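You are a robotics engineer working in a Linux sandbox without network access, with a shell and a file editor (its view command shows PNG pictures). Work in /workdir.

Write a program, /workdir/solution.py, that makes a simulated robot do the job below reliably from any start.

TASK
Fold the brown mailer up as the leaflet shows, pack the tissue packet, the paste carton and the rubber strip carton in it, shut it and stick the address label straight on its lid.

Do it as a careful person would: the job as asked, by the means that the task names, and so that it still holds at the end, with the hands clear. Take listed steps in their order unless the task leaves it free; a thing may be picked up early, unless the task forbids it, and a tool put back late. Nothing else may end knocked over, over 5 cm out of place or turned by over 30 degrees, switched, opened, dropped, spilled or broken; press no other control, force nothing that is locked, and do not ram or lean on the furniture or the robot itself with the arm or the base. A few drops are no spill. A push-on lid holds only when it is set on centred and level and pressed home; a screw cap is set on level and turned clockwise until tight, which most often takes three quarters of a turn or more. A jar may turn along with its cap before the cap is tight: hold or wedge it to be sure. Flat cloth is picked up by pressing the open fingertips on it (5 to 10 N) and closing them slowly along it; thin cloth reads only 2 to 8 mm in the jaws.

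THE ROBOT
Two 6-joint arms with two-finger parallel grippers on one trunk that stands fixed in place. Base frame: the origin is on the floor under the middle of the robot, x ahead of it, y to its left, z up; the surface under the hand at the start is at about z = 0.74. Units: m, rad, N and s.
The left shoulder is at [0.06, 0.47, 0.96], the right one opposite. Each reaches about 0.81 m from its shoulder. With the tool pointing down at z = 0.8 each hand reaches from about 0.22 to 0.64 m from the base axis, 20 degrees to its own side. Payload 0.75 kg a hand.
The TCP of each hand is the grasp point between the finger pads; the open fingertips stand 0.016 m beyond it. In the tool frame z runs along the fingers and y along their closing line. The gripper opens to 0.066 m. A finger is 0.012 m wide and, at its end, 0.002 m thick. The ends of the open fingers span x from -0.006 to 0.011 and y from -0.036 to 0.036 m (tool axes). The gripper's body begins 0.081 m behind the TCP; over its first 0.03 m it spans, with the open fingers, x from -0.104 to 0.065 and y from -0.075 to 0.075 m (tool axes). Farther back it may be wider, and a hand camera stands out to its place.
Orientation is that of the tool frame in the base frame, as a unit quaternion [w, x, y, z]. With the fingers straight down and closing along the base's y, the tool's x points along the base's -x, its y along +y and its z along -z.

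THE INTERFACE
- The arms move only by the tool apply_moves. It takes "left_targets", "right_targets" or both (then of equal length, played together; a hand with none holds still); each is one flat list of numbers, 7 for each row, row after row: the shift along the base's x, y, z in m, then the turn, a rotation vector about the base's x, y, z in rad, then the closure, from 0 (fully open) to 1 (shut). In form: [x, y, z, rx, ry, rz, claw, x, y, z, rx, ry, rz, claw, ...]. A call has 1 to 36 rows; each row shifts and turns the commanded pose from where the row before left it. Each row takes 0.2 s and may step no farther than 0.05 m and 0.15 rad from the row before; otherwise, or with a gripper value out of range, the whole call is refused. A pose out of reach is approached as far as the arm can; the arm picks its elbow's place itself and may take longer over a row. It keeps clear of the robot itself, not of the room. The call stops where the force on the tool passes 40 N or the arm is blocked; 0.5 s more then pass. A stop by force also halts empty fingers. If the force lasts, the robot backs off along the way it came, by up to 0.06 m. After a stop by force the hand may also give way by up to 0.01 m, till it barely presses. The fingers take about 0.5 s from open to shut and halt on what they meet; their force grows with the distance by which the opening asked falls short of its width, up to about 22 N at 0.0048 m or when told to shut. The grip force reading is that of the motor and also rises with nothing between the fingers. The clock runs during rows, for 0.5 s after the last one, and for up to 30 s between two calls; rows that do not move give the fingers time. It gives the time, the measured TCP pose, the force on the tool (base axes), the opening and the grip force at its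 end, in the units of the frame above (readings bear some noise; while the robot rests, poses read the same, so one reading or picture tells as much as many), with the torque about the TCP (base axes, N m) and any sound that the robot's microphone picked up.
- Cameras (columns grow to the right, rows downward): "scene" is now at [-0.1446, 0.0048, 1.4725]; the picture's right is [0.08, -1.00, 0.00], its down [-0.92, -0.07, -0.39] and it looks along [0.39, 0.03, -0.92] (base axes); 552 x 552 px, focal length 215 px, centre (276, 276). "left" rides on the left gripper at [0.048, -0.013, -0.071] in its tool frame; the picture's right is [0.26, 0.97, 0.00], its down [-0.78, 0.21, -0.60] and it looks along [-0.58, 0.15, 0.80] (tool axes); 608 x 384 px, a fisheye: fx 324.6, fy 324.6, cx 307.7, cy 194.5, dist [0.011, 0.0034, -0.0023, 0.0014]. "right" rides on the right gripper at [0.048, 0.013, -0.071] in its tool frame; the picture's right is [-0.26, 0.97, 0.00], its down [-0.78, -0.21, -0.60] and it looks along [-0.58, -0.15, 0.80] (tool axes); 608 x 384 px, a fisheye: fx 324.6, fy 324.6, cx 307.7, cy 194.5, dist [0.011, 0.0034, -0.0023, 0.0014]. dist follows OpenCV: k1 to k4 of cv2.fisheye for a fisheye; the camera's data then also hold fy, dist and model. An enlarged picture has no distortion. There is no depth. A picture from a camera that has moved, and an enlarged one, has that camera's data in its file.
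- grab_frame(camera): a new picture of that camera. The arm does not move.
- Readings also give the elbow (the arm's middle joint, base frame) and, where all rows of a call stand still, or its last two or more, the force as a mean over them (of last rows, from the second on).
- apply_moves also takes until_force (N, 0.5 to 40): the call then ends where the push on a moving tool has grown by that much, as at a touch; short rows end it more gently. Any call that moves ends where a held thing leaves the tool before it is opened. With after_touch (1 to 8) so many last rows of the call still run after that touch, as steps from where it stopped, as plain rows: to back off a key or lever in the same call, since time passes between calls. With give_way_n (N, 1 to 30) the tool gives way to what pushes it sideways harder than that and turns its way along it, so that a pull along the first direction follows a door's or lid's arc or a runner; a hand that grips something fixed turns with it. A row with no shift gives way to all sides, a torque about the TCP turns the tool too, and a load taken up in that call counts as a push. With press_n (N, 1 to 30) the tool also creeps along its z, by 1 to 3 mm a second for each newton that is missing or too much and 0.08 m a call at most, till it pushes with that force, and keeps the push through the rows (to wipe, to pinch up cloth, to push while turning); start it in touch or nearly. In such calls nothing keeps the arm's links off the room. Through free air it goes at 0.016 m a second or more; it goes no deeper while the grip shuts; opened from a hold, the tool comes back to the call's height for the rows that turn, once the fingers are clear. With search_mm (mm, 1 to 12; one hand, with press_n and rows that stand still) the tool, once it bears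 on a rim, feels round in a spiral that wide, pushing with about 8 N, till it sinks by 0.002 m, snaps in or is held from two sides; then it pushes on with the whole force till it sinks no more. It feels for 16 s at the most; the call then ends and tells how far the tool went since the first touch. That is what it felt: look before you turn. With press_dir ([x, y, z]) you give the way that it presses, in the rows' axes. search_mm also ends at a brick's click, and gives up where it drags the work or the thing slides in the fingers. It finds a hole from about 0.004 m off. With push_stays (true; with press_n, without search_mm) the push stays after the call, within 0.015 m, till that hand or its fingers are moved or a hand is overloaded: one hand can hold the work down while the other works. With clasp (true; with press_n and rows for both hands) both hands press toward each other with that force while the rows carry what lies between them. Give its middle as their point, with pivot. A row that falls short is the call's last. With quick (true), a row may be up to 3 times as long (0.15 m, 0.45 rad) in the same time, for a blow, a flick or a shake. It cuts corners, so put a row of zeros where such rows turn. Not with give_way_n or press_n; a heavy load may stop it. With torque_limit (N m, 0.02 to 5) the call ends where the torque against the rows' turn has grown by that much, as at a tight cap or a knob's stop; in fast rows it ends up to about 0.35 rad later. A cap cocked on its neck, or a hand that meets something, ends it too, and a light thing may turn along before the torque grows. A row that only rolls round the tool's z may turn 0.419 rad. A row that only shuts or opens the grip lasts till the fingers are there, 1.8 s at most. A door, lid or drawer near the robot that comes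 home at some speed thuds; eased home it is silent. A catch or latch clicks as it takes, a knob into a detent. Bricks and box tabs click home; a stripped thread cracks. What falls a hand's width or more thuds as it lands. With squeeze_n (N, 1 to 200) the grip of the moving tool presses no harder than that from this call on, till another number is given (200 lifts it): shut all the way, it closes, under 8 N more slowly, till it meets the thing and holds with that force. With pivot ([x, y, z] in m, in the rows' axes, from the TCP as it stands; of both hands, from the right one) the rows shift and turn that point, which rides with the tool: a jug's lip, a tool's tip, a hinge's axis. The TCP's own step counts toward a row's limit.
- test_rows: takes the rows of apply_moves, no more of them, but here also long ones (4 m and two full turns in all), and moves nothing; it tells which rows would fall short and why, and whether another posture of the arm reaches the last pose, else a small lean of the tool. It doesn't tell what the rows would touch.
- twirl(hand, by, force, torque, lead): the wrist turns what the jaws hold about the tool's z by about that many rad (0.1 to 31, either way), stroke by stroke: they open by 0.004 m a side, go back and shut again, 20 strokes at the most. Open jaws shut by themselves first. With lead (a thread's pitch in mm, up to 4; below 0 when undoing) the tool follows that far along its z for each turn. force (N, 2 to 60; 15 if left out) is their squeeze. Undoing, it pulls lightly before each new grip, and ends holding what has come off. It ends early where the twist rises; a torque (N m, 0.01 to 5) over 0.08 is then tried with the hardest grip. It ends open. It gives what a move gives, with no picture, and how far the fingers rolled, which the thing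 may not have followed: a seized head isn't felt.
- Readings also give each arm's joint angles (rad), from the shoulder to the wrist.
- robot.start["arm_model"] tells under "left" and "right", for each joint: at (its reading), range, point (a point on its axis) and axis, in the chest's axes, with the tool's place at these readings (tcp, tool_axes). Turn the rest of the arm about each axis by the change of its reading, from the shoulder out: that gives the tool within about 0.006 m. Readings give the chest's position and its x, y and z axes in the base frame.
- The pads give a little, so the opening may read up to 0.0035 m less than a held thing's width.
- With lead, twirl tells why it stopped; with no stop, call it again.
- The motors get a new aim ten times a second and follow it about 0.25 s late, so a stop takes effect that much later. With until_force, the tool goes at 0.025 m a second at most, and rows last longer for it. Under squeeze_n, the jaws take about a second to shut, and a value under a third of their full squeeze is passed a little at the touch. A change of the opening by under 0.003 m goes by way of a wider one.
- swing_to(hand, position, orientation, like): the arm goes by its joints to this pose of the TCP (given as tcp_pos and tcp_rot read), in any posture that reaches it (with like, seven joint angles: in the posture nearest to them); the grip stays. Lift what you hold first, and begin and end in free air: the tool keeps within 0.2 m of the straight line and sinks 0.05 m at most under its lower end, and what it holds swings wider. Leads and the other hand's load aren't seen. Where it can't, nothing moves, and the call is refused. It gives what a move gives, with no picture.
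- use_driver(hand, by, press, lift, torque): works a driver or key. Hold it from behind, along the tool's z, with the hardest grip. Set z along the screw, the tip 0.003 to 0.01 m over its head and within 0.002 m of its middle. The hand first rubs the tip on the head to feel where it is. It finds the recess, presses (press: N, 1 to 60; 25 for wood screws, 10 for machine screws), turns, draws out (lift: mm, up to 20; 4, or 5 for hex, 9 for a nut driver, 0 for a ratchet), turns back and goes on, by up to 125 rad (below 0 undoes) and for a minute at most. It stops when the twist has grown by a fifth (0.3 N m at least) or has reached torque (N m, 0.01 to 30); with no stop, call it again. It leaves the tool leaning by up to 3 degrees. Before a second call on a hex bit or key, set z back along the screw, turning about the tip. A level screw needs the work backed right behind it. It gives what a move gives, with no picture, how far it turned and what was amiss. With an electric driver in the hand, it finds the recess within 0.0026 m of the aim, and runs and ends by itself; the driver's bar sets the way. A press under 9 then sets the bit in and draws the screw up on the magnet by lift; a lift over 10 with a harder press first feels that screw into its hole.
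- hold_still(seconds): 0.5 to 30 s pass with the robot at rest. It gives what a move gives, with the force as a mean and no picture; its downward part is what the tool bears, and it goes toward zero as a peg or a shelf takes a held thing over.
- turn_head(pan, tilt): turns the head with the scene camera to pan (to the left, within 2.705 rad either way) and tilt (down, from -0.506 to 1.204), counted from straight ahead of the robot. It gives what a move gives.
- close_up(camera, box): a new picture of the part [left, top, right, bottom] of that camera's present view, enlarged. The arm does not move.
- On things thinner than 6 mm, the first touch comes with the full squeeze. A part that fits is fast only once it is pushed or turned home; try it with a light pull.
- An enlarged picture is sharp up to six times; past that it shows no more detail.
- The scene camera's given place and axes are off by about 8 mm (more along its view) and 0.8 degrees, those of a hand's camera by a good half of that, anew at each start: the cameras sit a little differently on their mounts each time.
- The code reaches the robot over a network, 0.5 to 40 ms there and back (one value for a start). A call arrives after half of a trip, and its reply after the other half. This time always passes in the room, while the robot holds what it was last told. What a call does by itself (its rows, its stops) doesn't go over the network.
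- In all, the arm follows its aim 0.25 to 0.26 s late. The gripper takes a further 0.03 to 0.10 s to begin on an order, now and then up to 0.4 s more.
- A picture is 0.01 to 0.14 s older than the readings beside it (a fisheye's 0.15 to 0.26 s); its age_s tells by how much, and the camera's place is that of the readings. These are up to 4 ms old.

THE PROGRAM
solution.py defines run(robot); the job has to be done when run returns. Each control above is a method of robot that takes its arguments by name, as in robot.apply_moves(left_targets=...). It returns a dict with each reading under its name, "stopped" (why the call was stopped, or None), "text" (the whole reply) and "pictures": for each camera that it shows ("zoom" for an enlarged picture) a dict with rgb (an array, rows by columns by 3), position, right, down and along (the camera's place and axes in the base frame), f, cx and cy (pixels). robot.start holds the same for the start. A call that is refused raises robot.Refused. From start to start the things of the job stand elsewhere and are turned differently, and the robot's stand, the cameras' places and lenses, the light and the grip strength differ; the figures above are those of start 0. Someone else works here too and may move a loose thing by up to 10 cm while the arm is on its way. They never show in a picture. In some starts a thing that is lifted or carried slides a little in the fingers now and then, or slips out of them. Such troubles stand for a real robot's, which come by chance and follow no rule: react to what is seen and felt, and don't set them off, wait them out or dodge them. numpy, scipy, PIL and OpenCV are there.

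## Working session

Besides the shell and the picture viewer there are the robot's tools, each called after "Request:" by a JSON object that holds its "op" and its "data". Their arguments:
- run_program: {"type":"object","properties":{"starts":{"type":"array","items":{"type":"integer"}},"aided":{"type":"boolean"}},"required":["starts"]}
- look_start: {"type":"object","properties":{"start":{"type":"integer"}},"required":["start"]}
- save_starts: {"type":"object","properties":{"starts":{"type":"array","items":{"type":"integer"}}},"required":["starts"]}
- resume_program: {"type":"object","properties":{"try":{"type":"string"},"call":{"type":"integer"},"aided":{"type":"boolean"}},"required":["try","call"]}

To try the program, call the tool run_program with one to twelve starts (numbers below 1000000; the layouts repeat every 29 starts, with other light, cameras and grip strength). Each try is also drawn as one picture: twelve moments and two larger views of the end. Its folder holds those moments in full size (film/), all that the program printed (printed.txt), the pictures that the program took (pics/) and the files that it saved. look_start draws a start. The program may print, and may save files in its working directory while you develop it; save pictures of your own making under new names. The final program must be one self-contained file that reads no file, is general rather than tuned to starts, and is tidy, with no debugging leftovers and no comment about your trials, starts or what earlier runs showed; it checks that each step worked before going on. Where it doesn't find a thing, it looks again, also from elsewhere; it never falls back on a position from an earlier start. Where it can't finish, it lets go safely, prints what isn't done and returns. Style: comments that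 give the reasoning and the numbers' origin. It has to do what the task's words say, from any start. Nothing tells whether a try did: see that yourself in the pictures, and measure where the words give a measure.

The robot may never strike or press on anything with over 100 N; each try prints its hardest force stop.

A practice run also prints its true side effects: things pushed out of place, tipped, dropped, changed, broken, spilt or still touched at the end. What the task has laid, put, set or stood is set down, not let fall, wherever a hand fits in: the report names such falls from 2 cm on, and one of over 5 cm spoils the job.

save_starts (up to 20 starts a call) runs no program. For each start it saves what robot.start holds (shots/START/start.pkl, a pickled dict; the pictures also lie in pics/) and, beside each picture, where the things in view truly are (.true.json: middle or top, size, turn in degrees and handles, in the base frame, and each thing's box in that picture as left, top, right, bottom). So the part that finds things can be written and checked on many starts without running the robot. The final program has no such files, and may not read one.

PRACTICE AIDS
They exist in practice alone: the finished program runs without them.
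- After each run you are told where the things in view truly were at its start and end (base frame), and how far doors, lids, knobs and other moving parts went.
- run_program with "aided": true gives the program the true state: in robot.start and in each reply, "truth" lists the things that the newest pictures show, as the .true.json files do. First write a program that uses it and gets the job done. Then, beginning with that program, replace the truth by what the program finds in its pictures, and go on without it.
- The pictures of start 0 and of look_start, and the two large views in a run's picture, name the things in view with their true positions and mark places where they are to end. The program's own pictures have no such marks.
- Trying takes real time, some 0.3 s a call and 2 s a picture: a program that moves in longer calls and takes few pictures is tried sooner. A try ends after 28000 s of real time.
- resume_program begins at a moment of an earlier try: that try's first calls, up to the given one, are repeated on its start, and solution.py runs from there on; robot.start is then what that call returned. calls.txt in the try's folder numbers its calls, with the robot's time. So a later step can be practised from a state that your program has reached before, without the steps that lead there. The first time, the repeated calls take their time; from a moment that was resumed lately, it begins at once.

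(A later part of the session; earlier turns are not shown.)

```bash
cd /workdir; cat src/c_shapes.py src/c_view_mailer.py src/c_mailer.py src/e_watch.py
```

```text
# ---------------------------------------------------------------- fitting shapes to pictures

def half_planes(outline):
    """Rows (a, b, c) such that a x + b y + c is the distance outside each side of a convex outline."""
    a = np.array(outline, float)
    edge = np.roll(a, -1, 0) - a
    normal = edge[:, ::-1] * [1, -1] / np.linalg.norm(edge, axis=1)[:, None]
    normal *= np.sign(np.sum((a - a.mean(0)) * normal, axis=1))[:, None]
    return np.c_[normal, -np.sum(a * normal, axis=1)]


class Shape:
    """Convex slabs (outline, bottom, top; mm) with points along their edges. Poses are axes and origins, one for each slab."""

    def __init__(self, slabs, spacing):
        rows = []
        for k, (outline, *faces) in enumerate(slabs):
            corners = np.array(outline, float)
            for a, b, side in zip(corners, np.roll(corners, -1, 0), half_planes(outline)):
                n = int(np.linalg.norm(b - a) / spacing) + 1
                rows += [[k, *(a + (b - a) * (j + 0.5) / n), z, *((b - a) / n), 0, *side, up, *corners.mean(0), np.mean(faces)]
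                         for j in range(n) for z, up in zip(faces, (-1, 1))]
        slab, self.points, self.steps, self.sides, up, self.middles = np.split(np.array(rows), [1, 4, 7, 10, 11], axis=1)
        self.slab, self.up = slab[:, 0].astype(int), up[:, 0]
        self.bounds = np.array([np.resize(half_planes(s[0]), (8, 3)) for s in slabs])
        self.level = np.array([np.mean(s[1:]) for s in slabs])

    def placed(self, poses, chosen, local):
        axes, origins = poses
        return np.einsum("nij,nj->ni", axes[self.slab[chosen]], local[chosen]) * MM + origins[self.slab[chosen]]

    def seen(self, poses, eye):
        """The points on the slabs' outlines as seen from `eye` that no other slab hides."""
        axes, origins = poses
        eyes = np.einsum("kji,kj->ki", axes, eye - origins) / MM
        own = eyes[self.slab]
        chosen = np.flatnonzero((np.sum(own[:, :2] * self.sides[:, :2], axis=1) + self.sides[:, 2] > 0)
                                != ((own[:, 2] - self.points[:, 2]) * self.up > 0))
        local = (self.placed(poses, chosen, self.points) - origins[:, None]) @ axes / MM
        ray = eyes[:, None] - local
        part = (self.level[:, None] - local[..., 2]) / ray[..., 2]
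        slab, point = np.nonzero((part > 0.002) & (part < 1) & (np.arange(len(axes))[:, None] != self.slab[chosen]))
        crossing = local[slab, point, :2] + ray[slab, point, :2] * part[slab, point, None]
        within = (np.einsum("nij,nj->ni", self.bounds[slab, :, :2], crossing) + self.bounds[slab, :, 2]).max(1) < 0
        return np.delete(chosen, point[within])


class Outlines:
    """A picture's evidence, as rough log-odds, for a thing's outline at each pixel and in each of 16 directions."""

    def __init__(self, view, head=False):
        self.view, kind = view, cardness(view.smooth)
        gx, gy = (cv2.Sobel(np.log(view.smooth + 15), -1, *d) / 8 for d in ((1, 0), (0, 1)))
        xx, xy, yy = (cv2.GaussianBlur(p.mean(-1), (0, 0), 0.6) for p in (gx * gx, gx * gy, gy * gy))
        mat = cv2.GaussianBlur(np.float32(kind < 0), (0, 0), 0.7)
        # The head can't see under a hand, a broad dark patch that is neither card nor mat, nor past the robot's platform.
        hidden = cv2.morphologyEx(np.uint8((kind == 0) & (view.smooth.max(-1) < 95)), cv2.MORPH_OPEN, np.ones((5, 5)))
        cv2.fillConvexPoly(hidden, np.int32(view.project(np.array([[x, y, 0.89] for x, y in ((0.155, 1), (0.155, -1), (-0.1, -1), (-0.1, 1))]))), 1)
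        known = np.pad(1 - head * cv2.dilate(hidden, np.ones((9, 9)))[1:-1, 1:-1], 1)
        self.known = np.broadcast_to(known, (16, *known.shape))
        fine = []
        for a in np.arange(16) * np.pi / 8:
            c, s = np.cos(a), np.sin(a)
            across, along = (np.sqrt(abs(xx * u * u + 2 * xy * u * v + yy * v * v)) for u, v in ((c, s), (-s, c)))
            outside, inside = (cv2.warpAffine(mat, np.array([[1, 0, -d * c], [0, 1, -d * s]]), mat.shape[::-1]) for d in (1.5, -1.5))
            contrast = np.maximum(across - 0.7 * along, 0)
            fine.append((contrast / (contrast + 0.04) * 1.5 - 0.45 + outside - 1.5 * inside) * known)
        self.fine = np.float32(fine)
        self.coarse = np.array([cv2.dilate(f, np.ones((5, 5))) - 0.2 * known for f in self.fine]) * 0.7 + self.fine * 0.3

    def marks(self, shape, poses, chosen):
        """Pixels of the chosen points, their outward normals, the number of that direction, and their lengths."""
        at, ahead, middle = (self.view.project(shape.placed(poses, chosen, p)) for p in (shape.points, shape.points + shape.steps, shape.middles))
        length = np.linalg.norm(ahead - at, axis=1)
        normal = (ahead - at)[:, ::-1] * [1, -1] / np.maximum(length, 1e-9)[:, None]
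        normal *= np.where(np.sum((at - middle) * normal, axis=1) < 0, -1, 1)[:, None]
        return at, normal, np.round(np.arctan2(normal[:, 1], normal[:, 0]) * 8 / np.pi).astype(int) % 16, length

    def lookup(self, table, way, at):
        x, y = np.moveaxis(np.clip(at + 0.5, 0, self.view.size - 1).astype(int), -1, 0)
        return table[way, y, x]

    def rate(self, shape, poses, weights=None, table=None):
        """Summed evidence along the outline that these poses would show, and the length of it that can be seen (pixels)."""
        chosen = shape.seen(poses, self.view.place)
        at, _, way, length = self.marks(shape, poses, chosen)
        length = length if weights is None else length * weights[chosen]
        return self.lookup(self.coarse if table is None else table, way, at) @ length, max(self.lookup(self.known, way, at) @ length, 1)

    def slide(self, shape, poses_at, frame, reach, swing, weights=None):
        """The frame within `reach` mm and `swing` degrees of the given one where the shape fits best."""
        step = 3.3 * np.linalg.norm(frame.origin - self.view.place) / self.view.f[0] / MM
        steps = lambda most, step: np.arange(-(most // step), most // step + 1) * step
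        shifts = np.stack(np.meshgrid(steps(reach, step), steps(reach, step), [0]), -1).reshape(-1, 3) * MM
        best = -np.inf, frame
        for yaw in frame.yaw + steps(rad(swing), 1.5 * step / np.linalg.norm(shape.points, axis=1).max()):
            poses = poses_at(Frame(*frame.origin[:2], yaw))
            chosen = shape.seen(poses, self.view.place)[::2]
            _, _, way, length = self.marks(shape, poses, chosen)
            at = self.view.project(shape.placed(poses, chosen, shape.points) + shifts[:, None])
            scores = self.lookup(self.coarse, way, at) @ (length if weights is None else length * weights[chosen])
            if scores.max() > best[0]:
                best = scores.max(), Frame(*(frame.origin + shifts[scores.argmax()])[:2], yaw)
        return best[1]

    def refine(self, shape, poses_of, x, spread, weights=None, reaches=(4, 2.5, 1.5)):
        """Least squares on the unknowns x, against the best evidence within `reaches` pixels across each edge."""
        start = np.array(x, float)
        for reach in reaches:
            chosen = shape.seen(poses_of(x), self.view.place)
            at, normal, way, length = self.marks(shape, poses_of(x), chosen)
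            s = np.arange(-reach, reach + 0.1, 0.25)
            line = at[:, None] + normal[:, None] * s[:, None]
            found = map_coordinates(self.fine, [way[:, None] + 0 * s, line[..., 1], line[..., 0]], order=1) - 0.2 * (s / reach) ** 2
            at = line[np.arange(len(at)), found.argmax(1)]
            trust = np.sqrt(np.clip(found.max(1), 0, 1) * length / 8 * (1 if weights is None else weights[chosen]))
            across = lambda x: np.sum((self.view.project(shape.placed(poses_of(x), chosen, shape.points)) - at) * normal, axis=1) * trust
            x = robust_fit(across, spread, max(0.7, reach / 3), x, start)[0]
        return x

    def locate(self, shape, frame, reach, swing, z=0, tilt=0):
        """A single slab's frame near the given one, and the mean evidence along its outline. A tilt (rad) is fitted too."""
        poses = lambda at, tilt=tilt: ((at.axes @ Rx(tilt))[None], at(0, 0, z)[None])
        frame = self.slide(shape, poses, frame, reach, swing)
        x = self.refine(shape, lambda x: poses(Frame(*x[:3]), x[3]), [*frame.origin[:2], frame.yaw, tilt], [0.01, 0.01, 0.2, 0.2 if tilt else 1e-4])
        evidence, length = self.rate(shape, poses(Frame(*x[:3]), x[3]), table=self.fine)
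        return Frame(*x[:3]), evidence / length


def block(size, spacing=3):
    x, y, height = size
    return Shape([(np.array([(-x, -y), (x, -y), (x, y), (-x, y)]) / 2, 0, height)], spacing)


CREASES = list(PANELS)[1:]
MAILER = Shape([(panel[3], 0, CARD) for panel in PANELS.values()], 7)


def mailer_poses(box, angles):
    axes, origins = map(np.array, zip(*(folded(name, angles) for name in PANELS)))
    return box.axes @ axes, box(origins)


def crease_of_points():
    """For each of the mailer's edge points the number of the crease that it lies on, or -1 on a cut edge."""
    names, crease = list(PANELS), np.full(len(MAILER.points), -1)
    for k, name in enumerate(CREASES):
        parent, on_crease, axis, outline = PANELS[name]
        along, span = MAILER.points[:, :2] @ axis, np.array(outline) @ axis
        crease[np.isin(MAILER.slab, [names.index(name), names.index(parent)]) & (along > span.min()) & (along < span.max())
               & (abs((MAILER.points[:, :2] - on_crease) @ axis[::-1]) < 0.5)] = k
    return crease


CREASE_OF = crease_of_points()


def edge_weights(angles):
    """A crease shows only as far as it is folded, and it is counted from both its panels."""
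    return np.array([min(abs(angles.get(name, 0)) / 60, 1) * 0.6 for name in CREASES] + [1])[CREASE_OF]


def fit_mailer(outlines, box, expected, seen, reach, swing):
    """The mailer's frame and angles that best explain a picture, and the mean evidence along its outline.

    `seen` holds the angles of the last look, `expected` those that the hands should have left since.
    """
    expected = {name: expected.get(name, 0) for name in CREASES}
    angles, levers = dict(expected), {"back": 200, "lid": 145, "outer": 120, "top": 62}

    def merit(trial):
        # A panel stays at its expected angle unless some 50 pixels of outline speak against that.
        surprise = sum(1 - 1 / (1 + ((trial[name] - expected[name]) / 25) ** 2) for name in CREASES)
        return outlines.rate(MAILER, mailer_poses(box, trial), edge_weights(trial))[0] - 40 * surprise

    for first in (True, False):
        box = outlines.slide(MAILER, lambda frame: mailer_poses(frame, angles), box, reach, swing, edge_weights(angles))
        for name in CREASES:
            side, part = name.split()[0], name.split()[-1]
            # Steps that move the panel's far end by 3.5 mm; creases in a row are also tried together.
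            # A crease that has set doesn't unfold again by much, and the walls stop at about square.
            least = max(-16 if part in ("ear", "wing") else -2, min(expected[name], seen.get(name, 0)) - 30)
            trials = [{name: a} for a in np.arange(least, 113 if part in ("ear", "wing", "tuck", "inner") else 96, 200 / levers.get(part, 52))]
            if first and part == "outer":
                trials += [{name: a, side + " top": b, side + " inner": c} for a in range(0, 97, 4) for b in (0, 40, 85) for c in (0, 30, 60, 90)]
            if name == "lid" and expected[name] > 30:
                trials += [{name: a, "tuck": b} for a in range(24, 91, 2) for b in (55, 65, 75, 85, 100)]
            angles = max([angles] + [{**angles, **trial} for trial in trials], key=merit)
        x = outlines.refine(MAILER, lambda x: mailer_poses(Frame(*x[:3]), dict(zip(CREASES, x[3:]))), [*box.origin[:2], box.yaw, *angles.values()],
                            [0.01, 0.01, 0.1] + [3] * len(CREASES), edge_weights(angles))
        box, angles, reach, swing = Frame(*x[:3]), dict(zip(CREASES, x[3:])), 9, 3
    evidence, length = outlines.rate(MAILER, mailer_poses(box, angles), edge_weights(angles), outlines.fine)
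    return box, angles, evidence / length


# ---------------------------------------------------------------- the mailer's panels

def mailer_panels():
    """name: (parent, a point on its crease, the crease's axis, outline), all on the flat blank in mm."""
    across = lambda x0, x1, y: [(x0, -y), (x1, -y), (x1, y), (x0, y)]
    panels = {
        "floor": (None, None, None, across(-47.5, 47.5, 93)),
        "front": ("floor", (-47.5, 0), (0, 1), across(-104.6, -47.5, 90)),
        "back": ("floor", (47.5, 0), (0, -1), across(47.5, 105.6, 90)),
        "lid": ("back", (105.6, 0), (0, -1), across(105.6, 197, 82)),
        "tuck": ("lid", (197, 0), (0, -1), [(197, -77.4), (228, -77.4), (243, -70), (250, -55), (250, 55), (243, 70),
                                            (228, 77.4), (197, 77.4)])}
    ear = [(50.5, 90), (102.9, 90), (102, 108), (87.3, 133.1), (54.2, 133.1)]
    wing = [(108, 82), (190.3, 82), (173.2, 130.7), (147.2, 130.7), (131, 119.3), (122, 110.9), (115.5, 103), (110, 92)]
    for name, s in (("left", 1), ("right", -1)):
        for part, parent, y, outline in (
                ("front ear", "front", 90, [(-x, y) for x, y in ear]), ("back ear", "back", 90, ear), ("wing", "lid", 82, wing),
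                ("outer", "floor", 93, [(-48.8, 93), (48.8, 93), (48.8, 151), (-48.8, 151)]),
                ("top", name + " outer", 151, [(-47, 151), (47, 151), (47, 158), (-47, 158)]),
                ("inner", name + " top", 158, [(-44.8, 158), (44.8, 158), (41.8, 213.7), (-41.8, 213.7)])):
            panels[f"{name} {part}"] = parent, (0, y * s), (s, 0), [(x, y * s) for x, y in outline]
    return panels


PANELS = mailer_panels()


def folded(panel, angles):
    """Rotation and shift (mm) that carry a panel from the flat blank to where these angles (degrees) put it."""
    parent, on_crease, axis, _ = PANELS[panel]
    if parent is None:
        return np.eye(3), np.zeros(3)
    R, t = folded(parent, angles)
    p, bend = np.r_[on_crease, CARD / 2], turn(np.r_[axis, 0] * rad(angles.get(panel, 0)))
    return R @ bend, t + R @ (p - bend @ p)


def on_panel(panel, angles, points):
    R, t = folded(panel, angles)
    return np.asarray(points, float) @ R.T + t


# ---------------------------------------------------------------- the other things (mm)

GOODS = {"tissue packet": (120, 30, 16), "paste carton": (84, 26, 18), "rubber strip carton": (52, 40, 16)}
LABEL = (45, 76)
LABEL_Z = 75  # on its feeder


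def footprint(name, frame):
    """Points along the outline of one of the goods."""
    along = np.linspace(-0.5, 0.5, 9)
    return frame(np.array([p for a in along for b in (-0.5, 0.5) for p in ([a, b, 0], [b, a, 0])]) * GOODS[name])


def apart(name, frame, points):
    """How far (mm) points lie outside a thing's outline."""
    return (abs(frame.local(points)) - np.array(GOODS[name]) / 2)[:, :2].max(1)


# ---------------------------------------------------------------- finding things

def whiteness(c):
    """Blue is what tells white from card, wood and mat: they reach 165 in glare, white paper gives 215 and more."""
    return np.minimum(c[..., 0], c[..., 2]) - np.maximum(c[..., 0] - c[..., 2] - 25, 0)


# The colour that only that thing bears, on seven tenths of its length: yellow, white, red.
# In the two ratios card, wood and mat reach 0.35 at most, and the things give 0.5 and more.
KEY_COLOUR = {"tissue packet": lambda c: c[..., 1] - c[..., 2] - 2 * np.maximum(0.85 * c[..., 0] - c[..., 1], 0) > 0.4 * (c[..., 1] + 20),
              "paste carton": lambda c: whiteness(c) > 185,
              "rubber strip carton": lambda c: c[..., 0] - c[..., 1] > 0.42 * (c[..., 0] + 20)}


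def patch(mask, points):
    """Area (samples) and frame of a grid's largest patch, of those that end short of its far and left edges."""
    count, labels = cv2.connectedComponents(cv2.morphologyEx(np.uint8(mask), cv2.MORPH_CLOSE, np.ones((3, 3))))
    areas = np.bincount(labels.ravel()) * ~np.isin(np.arange(count), [0, *labels[-1], *labels[:, -1]])
    return areas.max(), Frame(*points[labels == areas.argmax()].mean(0)[:2])


class Watcher(Cell):

    def view_of(self, frame, half, z=0):
        return self.scene_view(frame([[half, half, z], [half, -half, z], [-half, half, z], [-half, -half, z]]))

    def look(self, *arms):
        """Draw these hands back (both if none is named) and find the mailer's place and folds; farther afield if need be."""
        self.park(*arms)
        box = self.box
        corners = np.concatenate([on_panel(name, self.angles, np.c_[panel[3], np.zeros(len(panel[3]))]) for name, panel in PANELS.items()])
        for reach, swing, head in ((24, 12, True), (125, 35, True), (24, 12, True), (24, 12, False)):
            around = box(np.concatenate([corners + [reach * i, reach * j, 0] for i in (1, -1) for j in (1, -1)]))
            view = self.scene_view(around) if head else self.view_from_above((arms or self.arms)[0], box.origin)
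            found, angles, evidence = fit_mailer(Outlines(view, head), box, self.angles, self.seen, reach, swing)
            if reach > 100:
                box = found
            elif evidence > 0.5:
                self.box, self.angles, self.seen = found, angles, dict(angles)
                return
        raise Failed("the mailer can't be made out")

    def find_leaflet(self):
        """The leaflet's foot is where the table behind the mat first turns white."""
        xs, ys = np.arange(262, 420, 2), np.arange(-200, 201, 20)
        colours, points = self.view_of(Frame(*self.blank(330, 0, 0)[:2]), 240).plan(self.blank, xs, ys, -9)
        white = whiteness(colours)
        white = white > (np.percentile(white, 90) + np.median(white[:3])) / 2
        foot = xs[white.argmax(0)][white.any(0)]
        if len(foot) > 8:
            slope, at = theilslopes(foot, ys[white.any(0)])[:2]
            self.leaflet = Frame(*self.blank(at, 0, 0)[:2], self.blank.yaw - np.arctan(slope))

    def view_from_above(self, arm, at):
        """A picture from a hand high over this point, for what the head can't see."""
        poses = [(at + [-0.05, 0.06 * arm.side, up], leaning(arm.side, 15, toward)) for up in (0.2, 0.14) for toward in (20, 35)]
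        self.play(self.travel(arm, *self.pick(arm, poses, lambda pose: [pose]), OPENING), free=True)
        view = self.hand_view(arm)
        self.park(arm)
        return view

    def find_goods(self):
        """Find each of the goods by its colour; measures and gives those that aren't in the mailer."""
        missing, xs, ys = list(GOODS), np.arange(-160, 291, 2), np.arange(-200, 481, 2)
        for above in (None, self.box.origin, self.blank(70, 300, 0)):
            view = self.scene_view(self.blank([[x, y, 0] for x in xs[[0, -1]] for y in ys[[0, -1]]])) if above is None else self.view_from_above(self.left, above)
            colours, points = view.plan(self.blank, xs, ys, 16)
            for name in list(missing):
                area, near = patch(KEY_COLOUR[name](colours), points)
                if area < 30:
                    continue
                missing.remove(name)
                if self.angles.get("front", 0) > 60 and np.all(abs(self.box.local(near.origin)[:2]) < [47, 85]):
                    self.goods.pop(name, None)
                else:
                    close = Outlines(self.view_of(near, 100) if above is None else view)
                    self.goods[name] = close.locate(block(GOODS[name]), near, GOODS[name][0] * 0.15 + 10, 90)[0]
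            if not missing:
                return self.goods
        raise Failed(f"the {missing[0]} is nowhere to be seen")

    def spot(self, name):
        """Measure a thing from the hand that is about to take it, which cancels that arm's errors."""
        at, evidence = Outlines(self.hand_view(self.left)).locate(block(GOODS[name]), self.goods[name], 14, 9)
        if evidence < 0.6:
            raise Blocked(f"the {name} isn't where it was")
        self.goods[name] = at

    def find_white(self, around, reach, z, tilt=0, view=None):
        """The label's frame within `reach` mm of this one, as the head sees it at height z; None if it isn't there."""
        view, span = view or self.view_of(around, reach + 30, z), np.arange(-reach, reach, 2)
        colours, points = view.plan(around, span, span, z)
        area, near = patch(whiteness(colours) > 175, points)
        if area < 300:     # of the whole label's 850
            return None
        return Outlines(view).locate(block((*LABEL, 0.2)), Frame(*near.origin[:2], around.yaw), 15, 45, z, tilt)[0]

    def find_label(self):
        """The label on its feeder, which stands to the right of where the blank lay."""
        around = Frame(*self.blank(70, -320, 0)[:2], self.blank.yaw)
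        found = (self.find_white(around, 150, LABEL_Z)
                 or self.find_white(around, 150, LABEL_Z, view=self.view_from_above(self.right, around(0, 0, LABEL_Z))))
        if found is None:
            raise Failed("there is no label on the feeder")
        self.label = found

    def spot_label(self):
        at, evidence = Outlines(self.hand_view(self.right)).locate(block((*LABEL, 0.2)), self.label, 14, 9, LABEL_Z)
        if evidence < 0.4:
            raise Blocked("the label isn't where it was")
        self.label = at
```

```bash
cd /workdir; cat src/f_fold.py src/h_pack.py
```

```text
# ---------------------------------------------------------------- folding

WORK_X = 0.39  # nearer than this, the robot's own platform leaves no room for the hands before the mailer
HOLD = 11      # N on the card; with the joints' friction, 18 N would read as 40 N and stop the robot


class Folder(Watcher):

    def hold(self, arm, *choices, gap=0):
        """Press the fingertips on the card, at the first (x, y, axes) that suits the arm."""
        B = self.box
        x, y, axes = self.pick(arm, choices, lambda c: [(B(c[0], c[1], 5), B.axes @ c[2])])
        axes, low = B.axes @ axes, CARD + corner_drop(axes)
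        self.go(self.travel(arm, B(x, y, low + 10) - axes[:, 2] * 0.035, axes, gap).to(B(x, y, low + 5)))
        self.play(Path(arm).to(B(x, y, low - 0.5), speed=0.02).to(push=-EZ * HOLD))

    def let_go(self, arm, back=0.04):
        self.play(Path(arm).to(push=0).by(-arm.goal_axes[:, 2] * back, speed=0.06), free=True)

    def catch_edge(self, arm, edge, out, axes, gap, force):
        """Set one fingertip on the mat beyond a flat panel's edge and press its pad against that edge.

        It must meet the edge while it still bears on the mat, or it rides over the thin card.
        """
        B = self.box
        inward, outer = -B.axes @ out, finger(axes, gap, B.axes @ out)
        start = B(edge + out * 6 + EZ * corner_drop(axes)) - outer
        self.go(self.travel(arm, start + EZ * 0.03, axes, gap).to(start + EZ * 0.006))
        self.play(Path(arm).to(start - EZ * MM, speed=0.015).to(push=-EZ * 3))
        start[2] = arm.pose()[0][2]
        self.play(Path(arm).to(start + inward * 0.008, push=inward * 3 - EZ * 3.5, speed=0.012))
        for _ in range(4):
            was = (arm.pose()[0] - start) @ inward
            self.play(Path(arm).to(start + inward * was, push=inward * force - EZ * 3.5, steps=3))
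            if (arm.pose()[0] - start) @ inward < was + 0.7 * MM:
                break
        return arm.pose()[0] + outer, outer

    def crease_flat_panel(self, arm, panel, edge, out, axes, top, follow, force=5.5, gap=0.034):
        """Bend a flat panel up by its edge to `top` degrees, so that a finger fits under it afterward.

        Only friction (0.65) lifts the edge, and only while the pad is within 30 degrees of square
        to it, so the hand turns by `follow` of the panel's angle. False if the edge slipped off.
        """
        B, edge, out = self.box, np.r_[edge, 0], unit([*out, 0])
        met, outer = self.catch_edge(arm, edge, out, B.axes @ axes, gap, force)
        self.play(Path(arm).to(met - outer, push=B.axes @ out * -force - EZ * 0.5, steps=4))
        given, held = 0, True
        for angles in np.array_split(np.linspace(0, top, int(top / 2.5) + 1), [1, 4, 8, 13]):
            path = Path(arm)
            for angle in angles:
                R, t = folded(panel, {panel: angle})
                spin, inward = B.axes @ turn(rotvec(R) * follow) @ B.axes.T, -B.axes @ R @ out
                path.to(met + B.axes @ (R @ edge + t - edge) * MM - spin @ outer + inward * given, spin @ B.axes @ axes,
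                        push=B.axes @ R @ EZ * min(angle / 15, 1) * force * 0.3 + inward * force, steps=1)
            self.play(path)
            # What the card and the arms give is taken up, to keep the push; a jump means a slip.
            gave = -arm.error() @ inward
            given += gave
            held = gave < force * 0.6 * MM
            if not held:
                break
        self.angles[panel] = max(0, angle - 20)
        self.play(Path(arm).wait(8 * held).by(-inward * 0.012, push=0, speed=0.04))
        return held

    def wedge_under(self, arm, start, end, axes, gap, force=2):
        """Slide the lower fingertip along the mat, under a raised flap and on under the panel that bears it."""
        B, axes = self.box, self.box.axes @ axes
        lower, way = finger(axes, gap, -EZ), unit(B(*end, 0) - B(*start, 0))
        self.go(self.travel(arm, B(*start, 35) - lower - way * 0.01, axes, gap).to(B(*start, 7) - lower))
        self.play(Path(arm).to(B(*start, 0) - lower, speed=0.015).to(push=-EZ * 3))
        z = B.local(arm.pose()[0] + lower)[2]
        self.play(Path(arm).to(B(*end, z) - lower, push=way * force * 2 - EZ * 2, speed=0.02))

    def roles(self):
        """Side, working hand and holding hand: the arm nearer to the mailer does the folding."""
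        return (1, self.left, self.right) if self.blank.origin[1] > 0.01 else (-1, self.right, self.left)

    def sweep(self, arm, pose, start, end, step=2.5, loaded=True):
        """Move along pose(angle), which gives tip, axes, gap and push."""
        path = Path(arm)
        for angle in np.linspace(start, end, int(abs(end - start) / step) + 2):
            tip, axes, gap, push = pose(angle)
            path.to(tip, axes, gap, push * loaded, steps=1)
        self.play(path)

    def dwell(self, seconds):
        """A crease goes on setting for some seconds."""
        self.take(self.robot.hold_still(seconds=seconds))

    def crease_wing(self):
        s, hand, holder = self.roles()
        B = self.box
        self.hold(holder, *[(x, -s * y, side_on(-s, ahead, pitch)) for x, y, ahead, pitch in (
            (140, 45, 58, 52), (140, 55, 70, 60), (140, 55, 20, 42), (118, 70, 20, 42), (118, 72, 30, 50))])
        out, toward = hand.choose([(10, 30), (12, 36), (10, 20), (15, 40)],
                                  lambda c: [(B(158, 106 * s, z), leaning(s, c[0] - turned, c[1])) for z, turned in ((4, 0), (25, 20))])
        self.crease_flat_panel(hand, hand.name + " wing", (158, 130.7 * s), (0, s), leaning(s, out, toward), 36, 0.55)
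        self.let_go(holder, 0.02)

    def hold_floor(self):
        s, _, holder = self.roles()
        self.hold(holder, *[(x, -s * y, side_on(-s, ahead, pitch)) for pitch in (38, 46) for x, y, ahead in ((-10, 58, 0), (25, 68, -2))])

    def raise_back(self):
        """Get a finger under the lid by way of its wing, and turn lid and back wall over like a page."""
        s, hand, holder = self.roles()
        self.hold_floor()
        slant = lambda ahead, out, roll: Rz(rad(ahead * s)) @ leaning(s, out) @ Rz(rad(180 + max(roll, 14) * s))
        ahead = hand.choose([0, 8, 16], lambda a: [(self.box(150, y * s, 20), slant(a, 47, 0)) for y in (48, 120)])

        def fork(angle, gap=0.06, y=68):
            # The hand rolls with the lid, which keeps the lower finger's pad flat on it.
            B, (R, t) = self.box, folded("back", {"back": angle})
            axes = B.axes @ slant(np.interp(angle, [40, 80], [ahead, 0]), np.interp(angle, [20, 80], [47, 68]), angle)
            x = np.interp(angle, [20, 80], [140, 170])
            return B(R @ [x, y * s, 0] + t) - finger(axes, gap, -R @ EZ), axes, gap, B.axes @ R @ EZ * min(2.5, angle / 8)

        def pinch(angle):
            # Past upright the hand also presses the crease on the mat, so that it needs no holding hand.
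            B, (R, t) = self.box, folded("back", {"back": angle})
            # At the end it lags the lid, to keep its rail off the mat, and stays square to the robot, to spare its wrist.
            axes = Rz(B.yaw * np.interp(angle, [110, 150], [1, 0])) @ Ry(rad(90 - np.interp(angle, [0, 130, 150], [0, 130, 143]))) @ slant(0, 68, 90)
            return B(R @ [170, 68 * s, CARD / 2] + t), axes, 0, B.axes @ R @ [-np.interp(angle, [100, 135], [7, 3]), 0, 2]

        self.wedge_under(hand, (150, 137 * s), (140, 68 * s), slant(ahead, 47, 0), 0.06)
        self.sweep(hand, fork, 5, 86)
        if self.box.origin[0] < WORK_X - 0.008:
            self.dwell(3)
            self.sweep(hand, fork, 86, 44, 6, loaded=False)
            self.angles["back"] = 44
            self.play(Path(hand).to(*fork(44, 0.003, 85)[:3], speed=0.06).to(gap=0).wait(2))
            self.let_go(holder)
            shift = EX * (WORK_X - self.box.origin[0])
            self.play(Path(hand).by(shift + EZ * 0.002, speed=0.05))
            self.box = Frame(*(self.box.origin + shift)[:2], self.box.yaw)
            self.play(Path(hand).to(*fork(42)[:3], speed=0.06))
            self.look(holder)
            self.hold_floor()
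            self.sweep(hand, fork, 42, 86)
        self.play(Path(hand).to(*fork(86, 0.003), speed=0.06).to(*pinch(86)[:3]).wait(2).to(push=pinch(86)[3]))
        self.angles["back"] = 86
        self.let_go(holder, 0.03)
        self.park(holder)
        self.sweep(hand, pinch, 86, 150)
        self.dwell(10)
        self.sweep(hand, pinch, 150, 110, 4)
        self.sweep(hand, pinch, 110, 90, 4, loaded=False)
        self.angles["back"] = 90
        self.play(Path(hand).to(gap=0.05).wait(2).by([0, 0.055 * s, 0.06]), free=True)

    def under_front(self, angle, y, out):
        """The working hand's pose and push with one finger under the front wall, leaning `out` degrees aside."""
        B, s, gap = self.box, self.roles()[0], np.interp(angle, [90, 140], [OPENING, 0.025])
        axes = B.axes @ Ry(rad(-np.interp(angle, [60, 146], [24, 33]))) @ leaning(s, out, 0, -90)
        R, t = folded("front", {"front": angle})
        # At first the pad bears the wall's edge 10 mm from its tip; later the tip bears on the wall.
        tip = B(R @ [-93.6, y * s, -2] + t) if angle > 60 else B(R @ [-104.6, y * s, 0] + t + [5, 0, -9])
        way = B.axes @ (R @ EZ + EX * np.interp(angle, [20, 70], [0.8, 0]))
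        return tip - finger(axes, gap, -EX), axes, gap, way * np.clip((angle - self.angles["front"]) / 5, 0, 3.5 + angle / 100)

    def rock_back(self, arm):
        """Tip the mailer back with a finger on its lid: the crease gives 10 degrees, then the floor rises by as many."""
        B, s, back = self.box, arm.side, self.angles["back"]
        lid = lambda turned: B(on_panel("lid", {**self.angles, "back": back - turned}, [165, 60 * s, CARD + 3]))
        axes = arm.choose([B.axes @ side_on(s, a, p) for a, p in ((45, 35), (35, 35), (60, 45))], lambda R: [(lid(-12), R), (lid(20), R)])
        self.go(self.travel(arm, lid(-12), axes, 0), within=0.002)
        self.play(Path(arm).to(lid(5), speed=0.04).to(lid(20), speed=0.03))
        self.angles["back"] = back - 10
        return Path(arm).to(lid(0), speed=0.03)

    def raise_front(self):
        """Rock the blank back, slip a fingertip under the front edge, and bend the wall well past upright."""
        B, (s, hand, holder) = self.box, self.roles()
        self.angles["front"] = 0
        # Near the holding hand the push turns the mailer least; the wall's middle has a thumb notch, 26 mm wide.
        y, out = self.pick(hand, [(y, out) for y in (-42, -26, 26) for out in (14, 3, 20, 26)], lambda c: [self.under_front(f, *c) for f in (0, 90, 151)])
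        pose = lambda angle: self.under_front(angle, y, out)
        axes = pose(0)[1]
        outer, low = finger(axes, OPENING, -EX), corner_drop(axes)
        self.go(self.travel(hand, B(-110, y * s, low + 25) - outer, axes, OPENING).to(B(-110, y * s, low + 1.5) - outer))
        release = self.rock_back(holder)
        self.play(Path(hand).to(B(-95.5, y * s, low + 1.5) - outer, speed=0.03))
        self.play(release, free=True)
        self.hold(holder, *[(10, -s * 74, side_on(-s, -3, pitch)) for pitch in (35, 42)])
        self.sweep(hand, pose, 12, 151)
        self.dwell(10)
        self.sweep(hand, pose, 151, 80, 6, loaded=False)
        self.angles["front"] = 90
        self.play(Path(hand).by(-axes[:, 2] * 0.04), free=True)
        self.let_go(holder)


# ---------------------------------------------------------------- packing

# name: its place in the mailer (x, y in mm), whether the jaws span its length, and how far the hand
# leans toward the robot there to fit between front wall and lid. The places leave 6 mm between the
# goods and to where wings and tuck come down.
PLACES = {"tissue packet": ((27, 0), False, 26),
          "paste carton": ((-4, 29), False, 13),
          "rubber strip carton": ((-16, -44), True, 5)}
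CLEAR_Y = 255  # mm left of the blank's middle: the side flap's 214, and room for a finger at its end


class Packer(Builder):

    def room_for_fingers(self, name, axes, gap):
        """How far (mm) the open fingers stay from the other goods when they take this one."""
        at = self.goods[name]
        fingers = at.origin + np.array([axes @ [x * MM, s * (gap / 2 + 0.008), 0] for s in (1, -1) for x in (-9, 9)])
        return min([30] + [apart(other, frame, fingers).min() for other, frame in self.goods.items() if other != name])

    def plan_move(self, name, places):
        """Hand poses to take a thing and set it down at the first of the (frame, tilt, height, lengthwise) that suits."""
        at, size = self.goods[name], GOODS[name]

        def poses(choice):
            (to, tilt, height, lengthwise), half, turned, lean = choice
            grasp = Rz(rad(90 * lengthwise + half)) @ Ry(rad(lean)) @ DOWN
            low, there = 6 + corner_drop(grasp), tilt @ to.axes @ Rz(rad(turned)) @ grasp
            # The camera sees the whole thing from 30 mm to its own side.
            return [(at(0, 0, 65) + at.axes @ grasp[:, 0] * 0.03, at.axes @ grasp), (at(0, 0, low), at.axes @ grasp),
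                    (to(0, 0, 95 if height else 50), there), (to(0, 0, height or low + 0.5), there)]

        free = lambda lengthwise: self.room_for_fingers(name, at.axes @ Rz(rad(90 * lengthwise)), size[1 - lengthwise] * MM + 0.012) > 0
        choice = self.pick(self.left, [(place, half, turned, lean) for place in sorted(places, key=lambda place: not free(place[3]))
                                       for lean in (0, 15, -15, 26, -26) for half in (0, 180) for turned in (0, 180)], poses)
        return poses(choice), size[1 - choice[0][3]] * MM

    def move_thing(self, name, places):
        hand = self.left
        for _ in range(4):
            (view, grip, over, down), width = self.plan_move(name, places)
            self.go(self.travel(hand, *view, OPENING), within=0.003)
            # It may have been moved meanwhile; if only a little, the hand can go on from here.
            was = self.goods[name]
            self.spot(name)
            at = self.goods[name]
            if np.linalg.norm(at.origin - was.origin) < 0.012 and abs(wrap(at.yaw - was.yaw)) < 0.15:
                break
        else:
            raise Failed(f"the {name} doesn't stay in one place")
        tip, axes = at(was.local(grip[0])), at.axes @ was.axes.T @ grip[1]
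        gap = min(OPENING, width + 0.01 + np.clip(self.room_for_fingers(name, axes, width + 0.01), 0, 7) * 2 * MM)
        self.go(Path(hand).to(tip + EZ * 0.02, axes, gap))
        self.go(Path(hand).to(tip, speed=0.05), within=0.0015)
        self.play(Path(hand).to(gap=width - 0.002, steps=5).to(gap=width - 0.008).wait(2).by(EZ * 0.02, speed=0.05), free=True)
        self.carried = name
        self.check_grip(width)
        balls = [[*(TIP + axes.T @ at.axes @ [x * MM, 0, 0]), 0.016] for x in np.linspace(-0.4, 0.4, 5) * GOODS[name][0]]
        try:
            self.go(self.travel(hand, *over, carries=balls), within=0.0015)
            self.check_grip(width)
            self.go(Path(hand).to(*down, speed=0.05), within=0.002)
        except Failed:
            # Whatever is still in the fingers goes back to where it came from.
            self.check_grip(width)
            hand.let_be()
            self.play(Path(hand).to(hand.goal + EZ * max(0.02, over[0][2] - hand.goal[2]), speed=0.06))
            self.play(self.travel(hand, tip + EZ * 0.03, axes, carries=balls).to(tip + EZ * MM, speed=0.04))
            raise
        self.carried = None
        self.play(Path(hand).to(gap=width + 0.004, steps=4).wait(2).by(-down[1][:, 2] * 0.03, speed=0.05).to(over[0]), free=True)

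    def check_grip(self, width):
        # The pads' give makes the opening read up to 3.5 mm less than the thing's width.
        if not width - 0.0055 < self.left.width < width + 0.004:
            raise Blocked("it isn't in the fingers")

    def in_the_way(self, goods):
        return [name for name, at in goods.items() if self.blank.local(footprint(name, at))[:, 1].min() < CLEAR_Y]

    def set_aside(self):
        """Move a thing that lies where the flaps and hands must go to a free part of the mat."""
        name, spots = self.in_the_way(self.goods)[0], []
        for x in range(-80, 231, 15):
            for y in range(280, 411, 15):
                for yaw in (0, np.pi / 2):
                    to = Frame(*self.blank(x, y, 0)[:2], self.blank.yaw + yaw)
                    edge = footprint(name, to)
                    low, high = self.blank.local(edge).min(0), self.blank.local(edge).max(0)
                    if low[0] > -100 and high[0] < 245 and low[1] > CLEAR_Y + 8 and high[1] < 425 and to.origin[0] > 0.3:
                        room = min([32] + [apart(other, frame, edge).min() for other, frame in self.goods.items() if other != name])
                        spots.append((np.linalg.norm(to.origin - self.goods[name].origin) - room * 0.03, to))
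        spots.sort(key=lambda spot: spot[0])
        self.move_thing(name, [(to, np.eye(3), 0, lengthwise) for _, to in spots[:12:3] for lengthwise in (False, True)[:1 + (GOODS[name][0] < 55)]])

    def pack_next(self):
        name = min(self.goods, key=list(PLACES).index)
        B, (place, lengthwise, toward) = self.box, PLACES[name]
        tilt = B.axes @ Rx(rad(-8 * lengthwise)) @ Ry(rad(-toward)) @ B.axes.T
        # Any lower, the fingers' thick parts would meet the walls; the things sink the last 12 mm.
        self.move_thing(name, [(Frame(*B(*place, 0)[:2], B.yaw + np.pi / 2), tilt, 21 + 3 * lengthwise, lengthwise)])
```

```bash
cd /workdir; cat /tmp/v4.py; tail -22 runs/087_start23/printed.txt | cut -c1-220; echo; tail -12 runs/087_start27/printed.txt | cut -c1-220; sed -n 405,428p runs/087_start23/calls.txt | cut -c1-200
```

```text
exec(open('/workdir/dev/vtest.py').read().split("if __name__")[0])
for r in ('086_start10','087_start7','087_start17','087_start27','087_start23'):
    fs=sorted(glob.glob(f'/workdir/runs/{r}/d_*_look.pkl'))[-3:]
    for f in fs:
        d=pickle.load(open(f,'rb')); T=d['truth']; n0=d['n0']; A=true_angles(T,n0); m=T['brown mailer']; F=Frame(*m['centre'][:2],rad(m['yaw']+90))
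        o=''
        for k in('lid','tuck flap','left lid wing','right lid wing'):
            t=T.get('brown mailer '+k)
            if t and t['n']>=n0: o+=' %s %.0f %s piv%s'%(k[:5],t['now'],F.local(np.array(t['centre'])).round(),F.local(np.array(t['pivot'])).round())
        print(r[4:],d['n'],'F%.0f B%.0f'%(A.get('front',-1),A.get('back',-1)),o)
 L228 rfe=92 (402 43 -1)  
 L240 rbe=94 (403 42 -1)  
<ears 242> L256 F=92 lo=46 (395 38 0)  
   SOUND 265 heard: click
 L270 B=83 lo=89 (396 41 -0)  
<left 272> L286 rfe=98 ro=47 (395 38 -0)  
   SOUND 297 heard: click
 L304 B=91 lw=-2 ro=89 (369 16 -0)  
<right 306>    END CLEARANCE 319 left -0.009
 L326  (371 15 0)  
 L349 B=86 Tk=14 (367 16 1)  
 L367  (367 15 1)  
   t[30.1 0.5]89/0 p[1.8 34.1]89/0 r[-15.8 -43.5]90/0
<packed 371> L391 Tk=51 lw=94 (371 12 3)  
 L406 Tk=56 rw=97 (372 15 1)  
<flaps 408> L422 B=91 Lid=93 Tk=83 lw=79/94 rw=80 (385 16 0)  
<shut 424>   off addres [-0.1 -2.9] -12
   white z94 [2.4 -16.7] -12.9
 L470 F=87 lw=79/94 rw=80/94 (388 14 3)  
   off addres [14.6 -3] -7
   white z61 [24.1 -18.4] 0.0
<label 473>The mailer is folded, packed, shut and labelled.

<right 243> L265  (371 14 0)  
 L286  (370 14 0)  
 L305  (370 14 0)  
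   t[31.4 0.1]90/0 p[3.7 38.2]90/0 r[-11.8 -40.7]90/0
<packed 309> L326 Tk=52 lw=95 (374 12 2)  
 L341 rw=95 (374 14 1)  
<flaps 343> L358 B=90 Lid=96 Tk=83 lw=80/95 rw=81 (374 13 0)  
<shut 360>   off addres [-3 -0.3] -3
   white z94 [3.9 -15.6] -2.7
 L409  (376 9 0)  
   white z61 [5.8 -18.8] -0.6
<label 412>The mailer is folded, packed, shut and labelled.
405 1102.6 s apply_moves
406 1102.6 s close_up
407 1106.8 s grab_frame
408 1107.8 s hold_still
409 1112.4 s apply_moves
410 1116.5 s apply_moves
411 1121.0 s apply_moves
412 1122.4 s apply_moves
413 1123.7 s apply_moves
414 1130.0 s apply_moves
415 1136.6 s apply_moves
416 1138.7 s apply_moves
417 1142.0 s apply_moves
418 1150.5 s hold_still
419 1152.8 s apply_moves
420 1157.4 s apply_moves
421 1162.1 s apply_moves
422 1162.1 s close_up
423 1166.2 s grab_frame
424 1167.2 s hold_still
425 1167.2 s close_up
426 1167.2 s close_up
427 1170.6 s apply_moves
428 1171.9 s apply_moves
```

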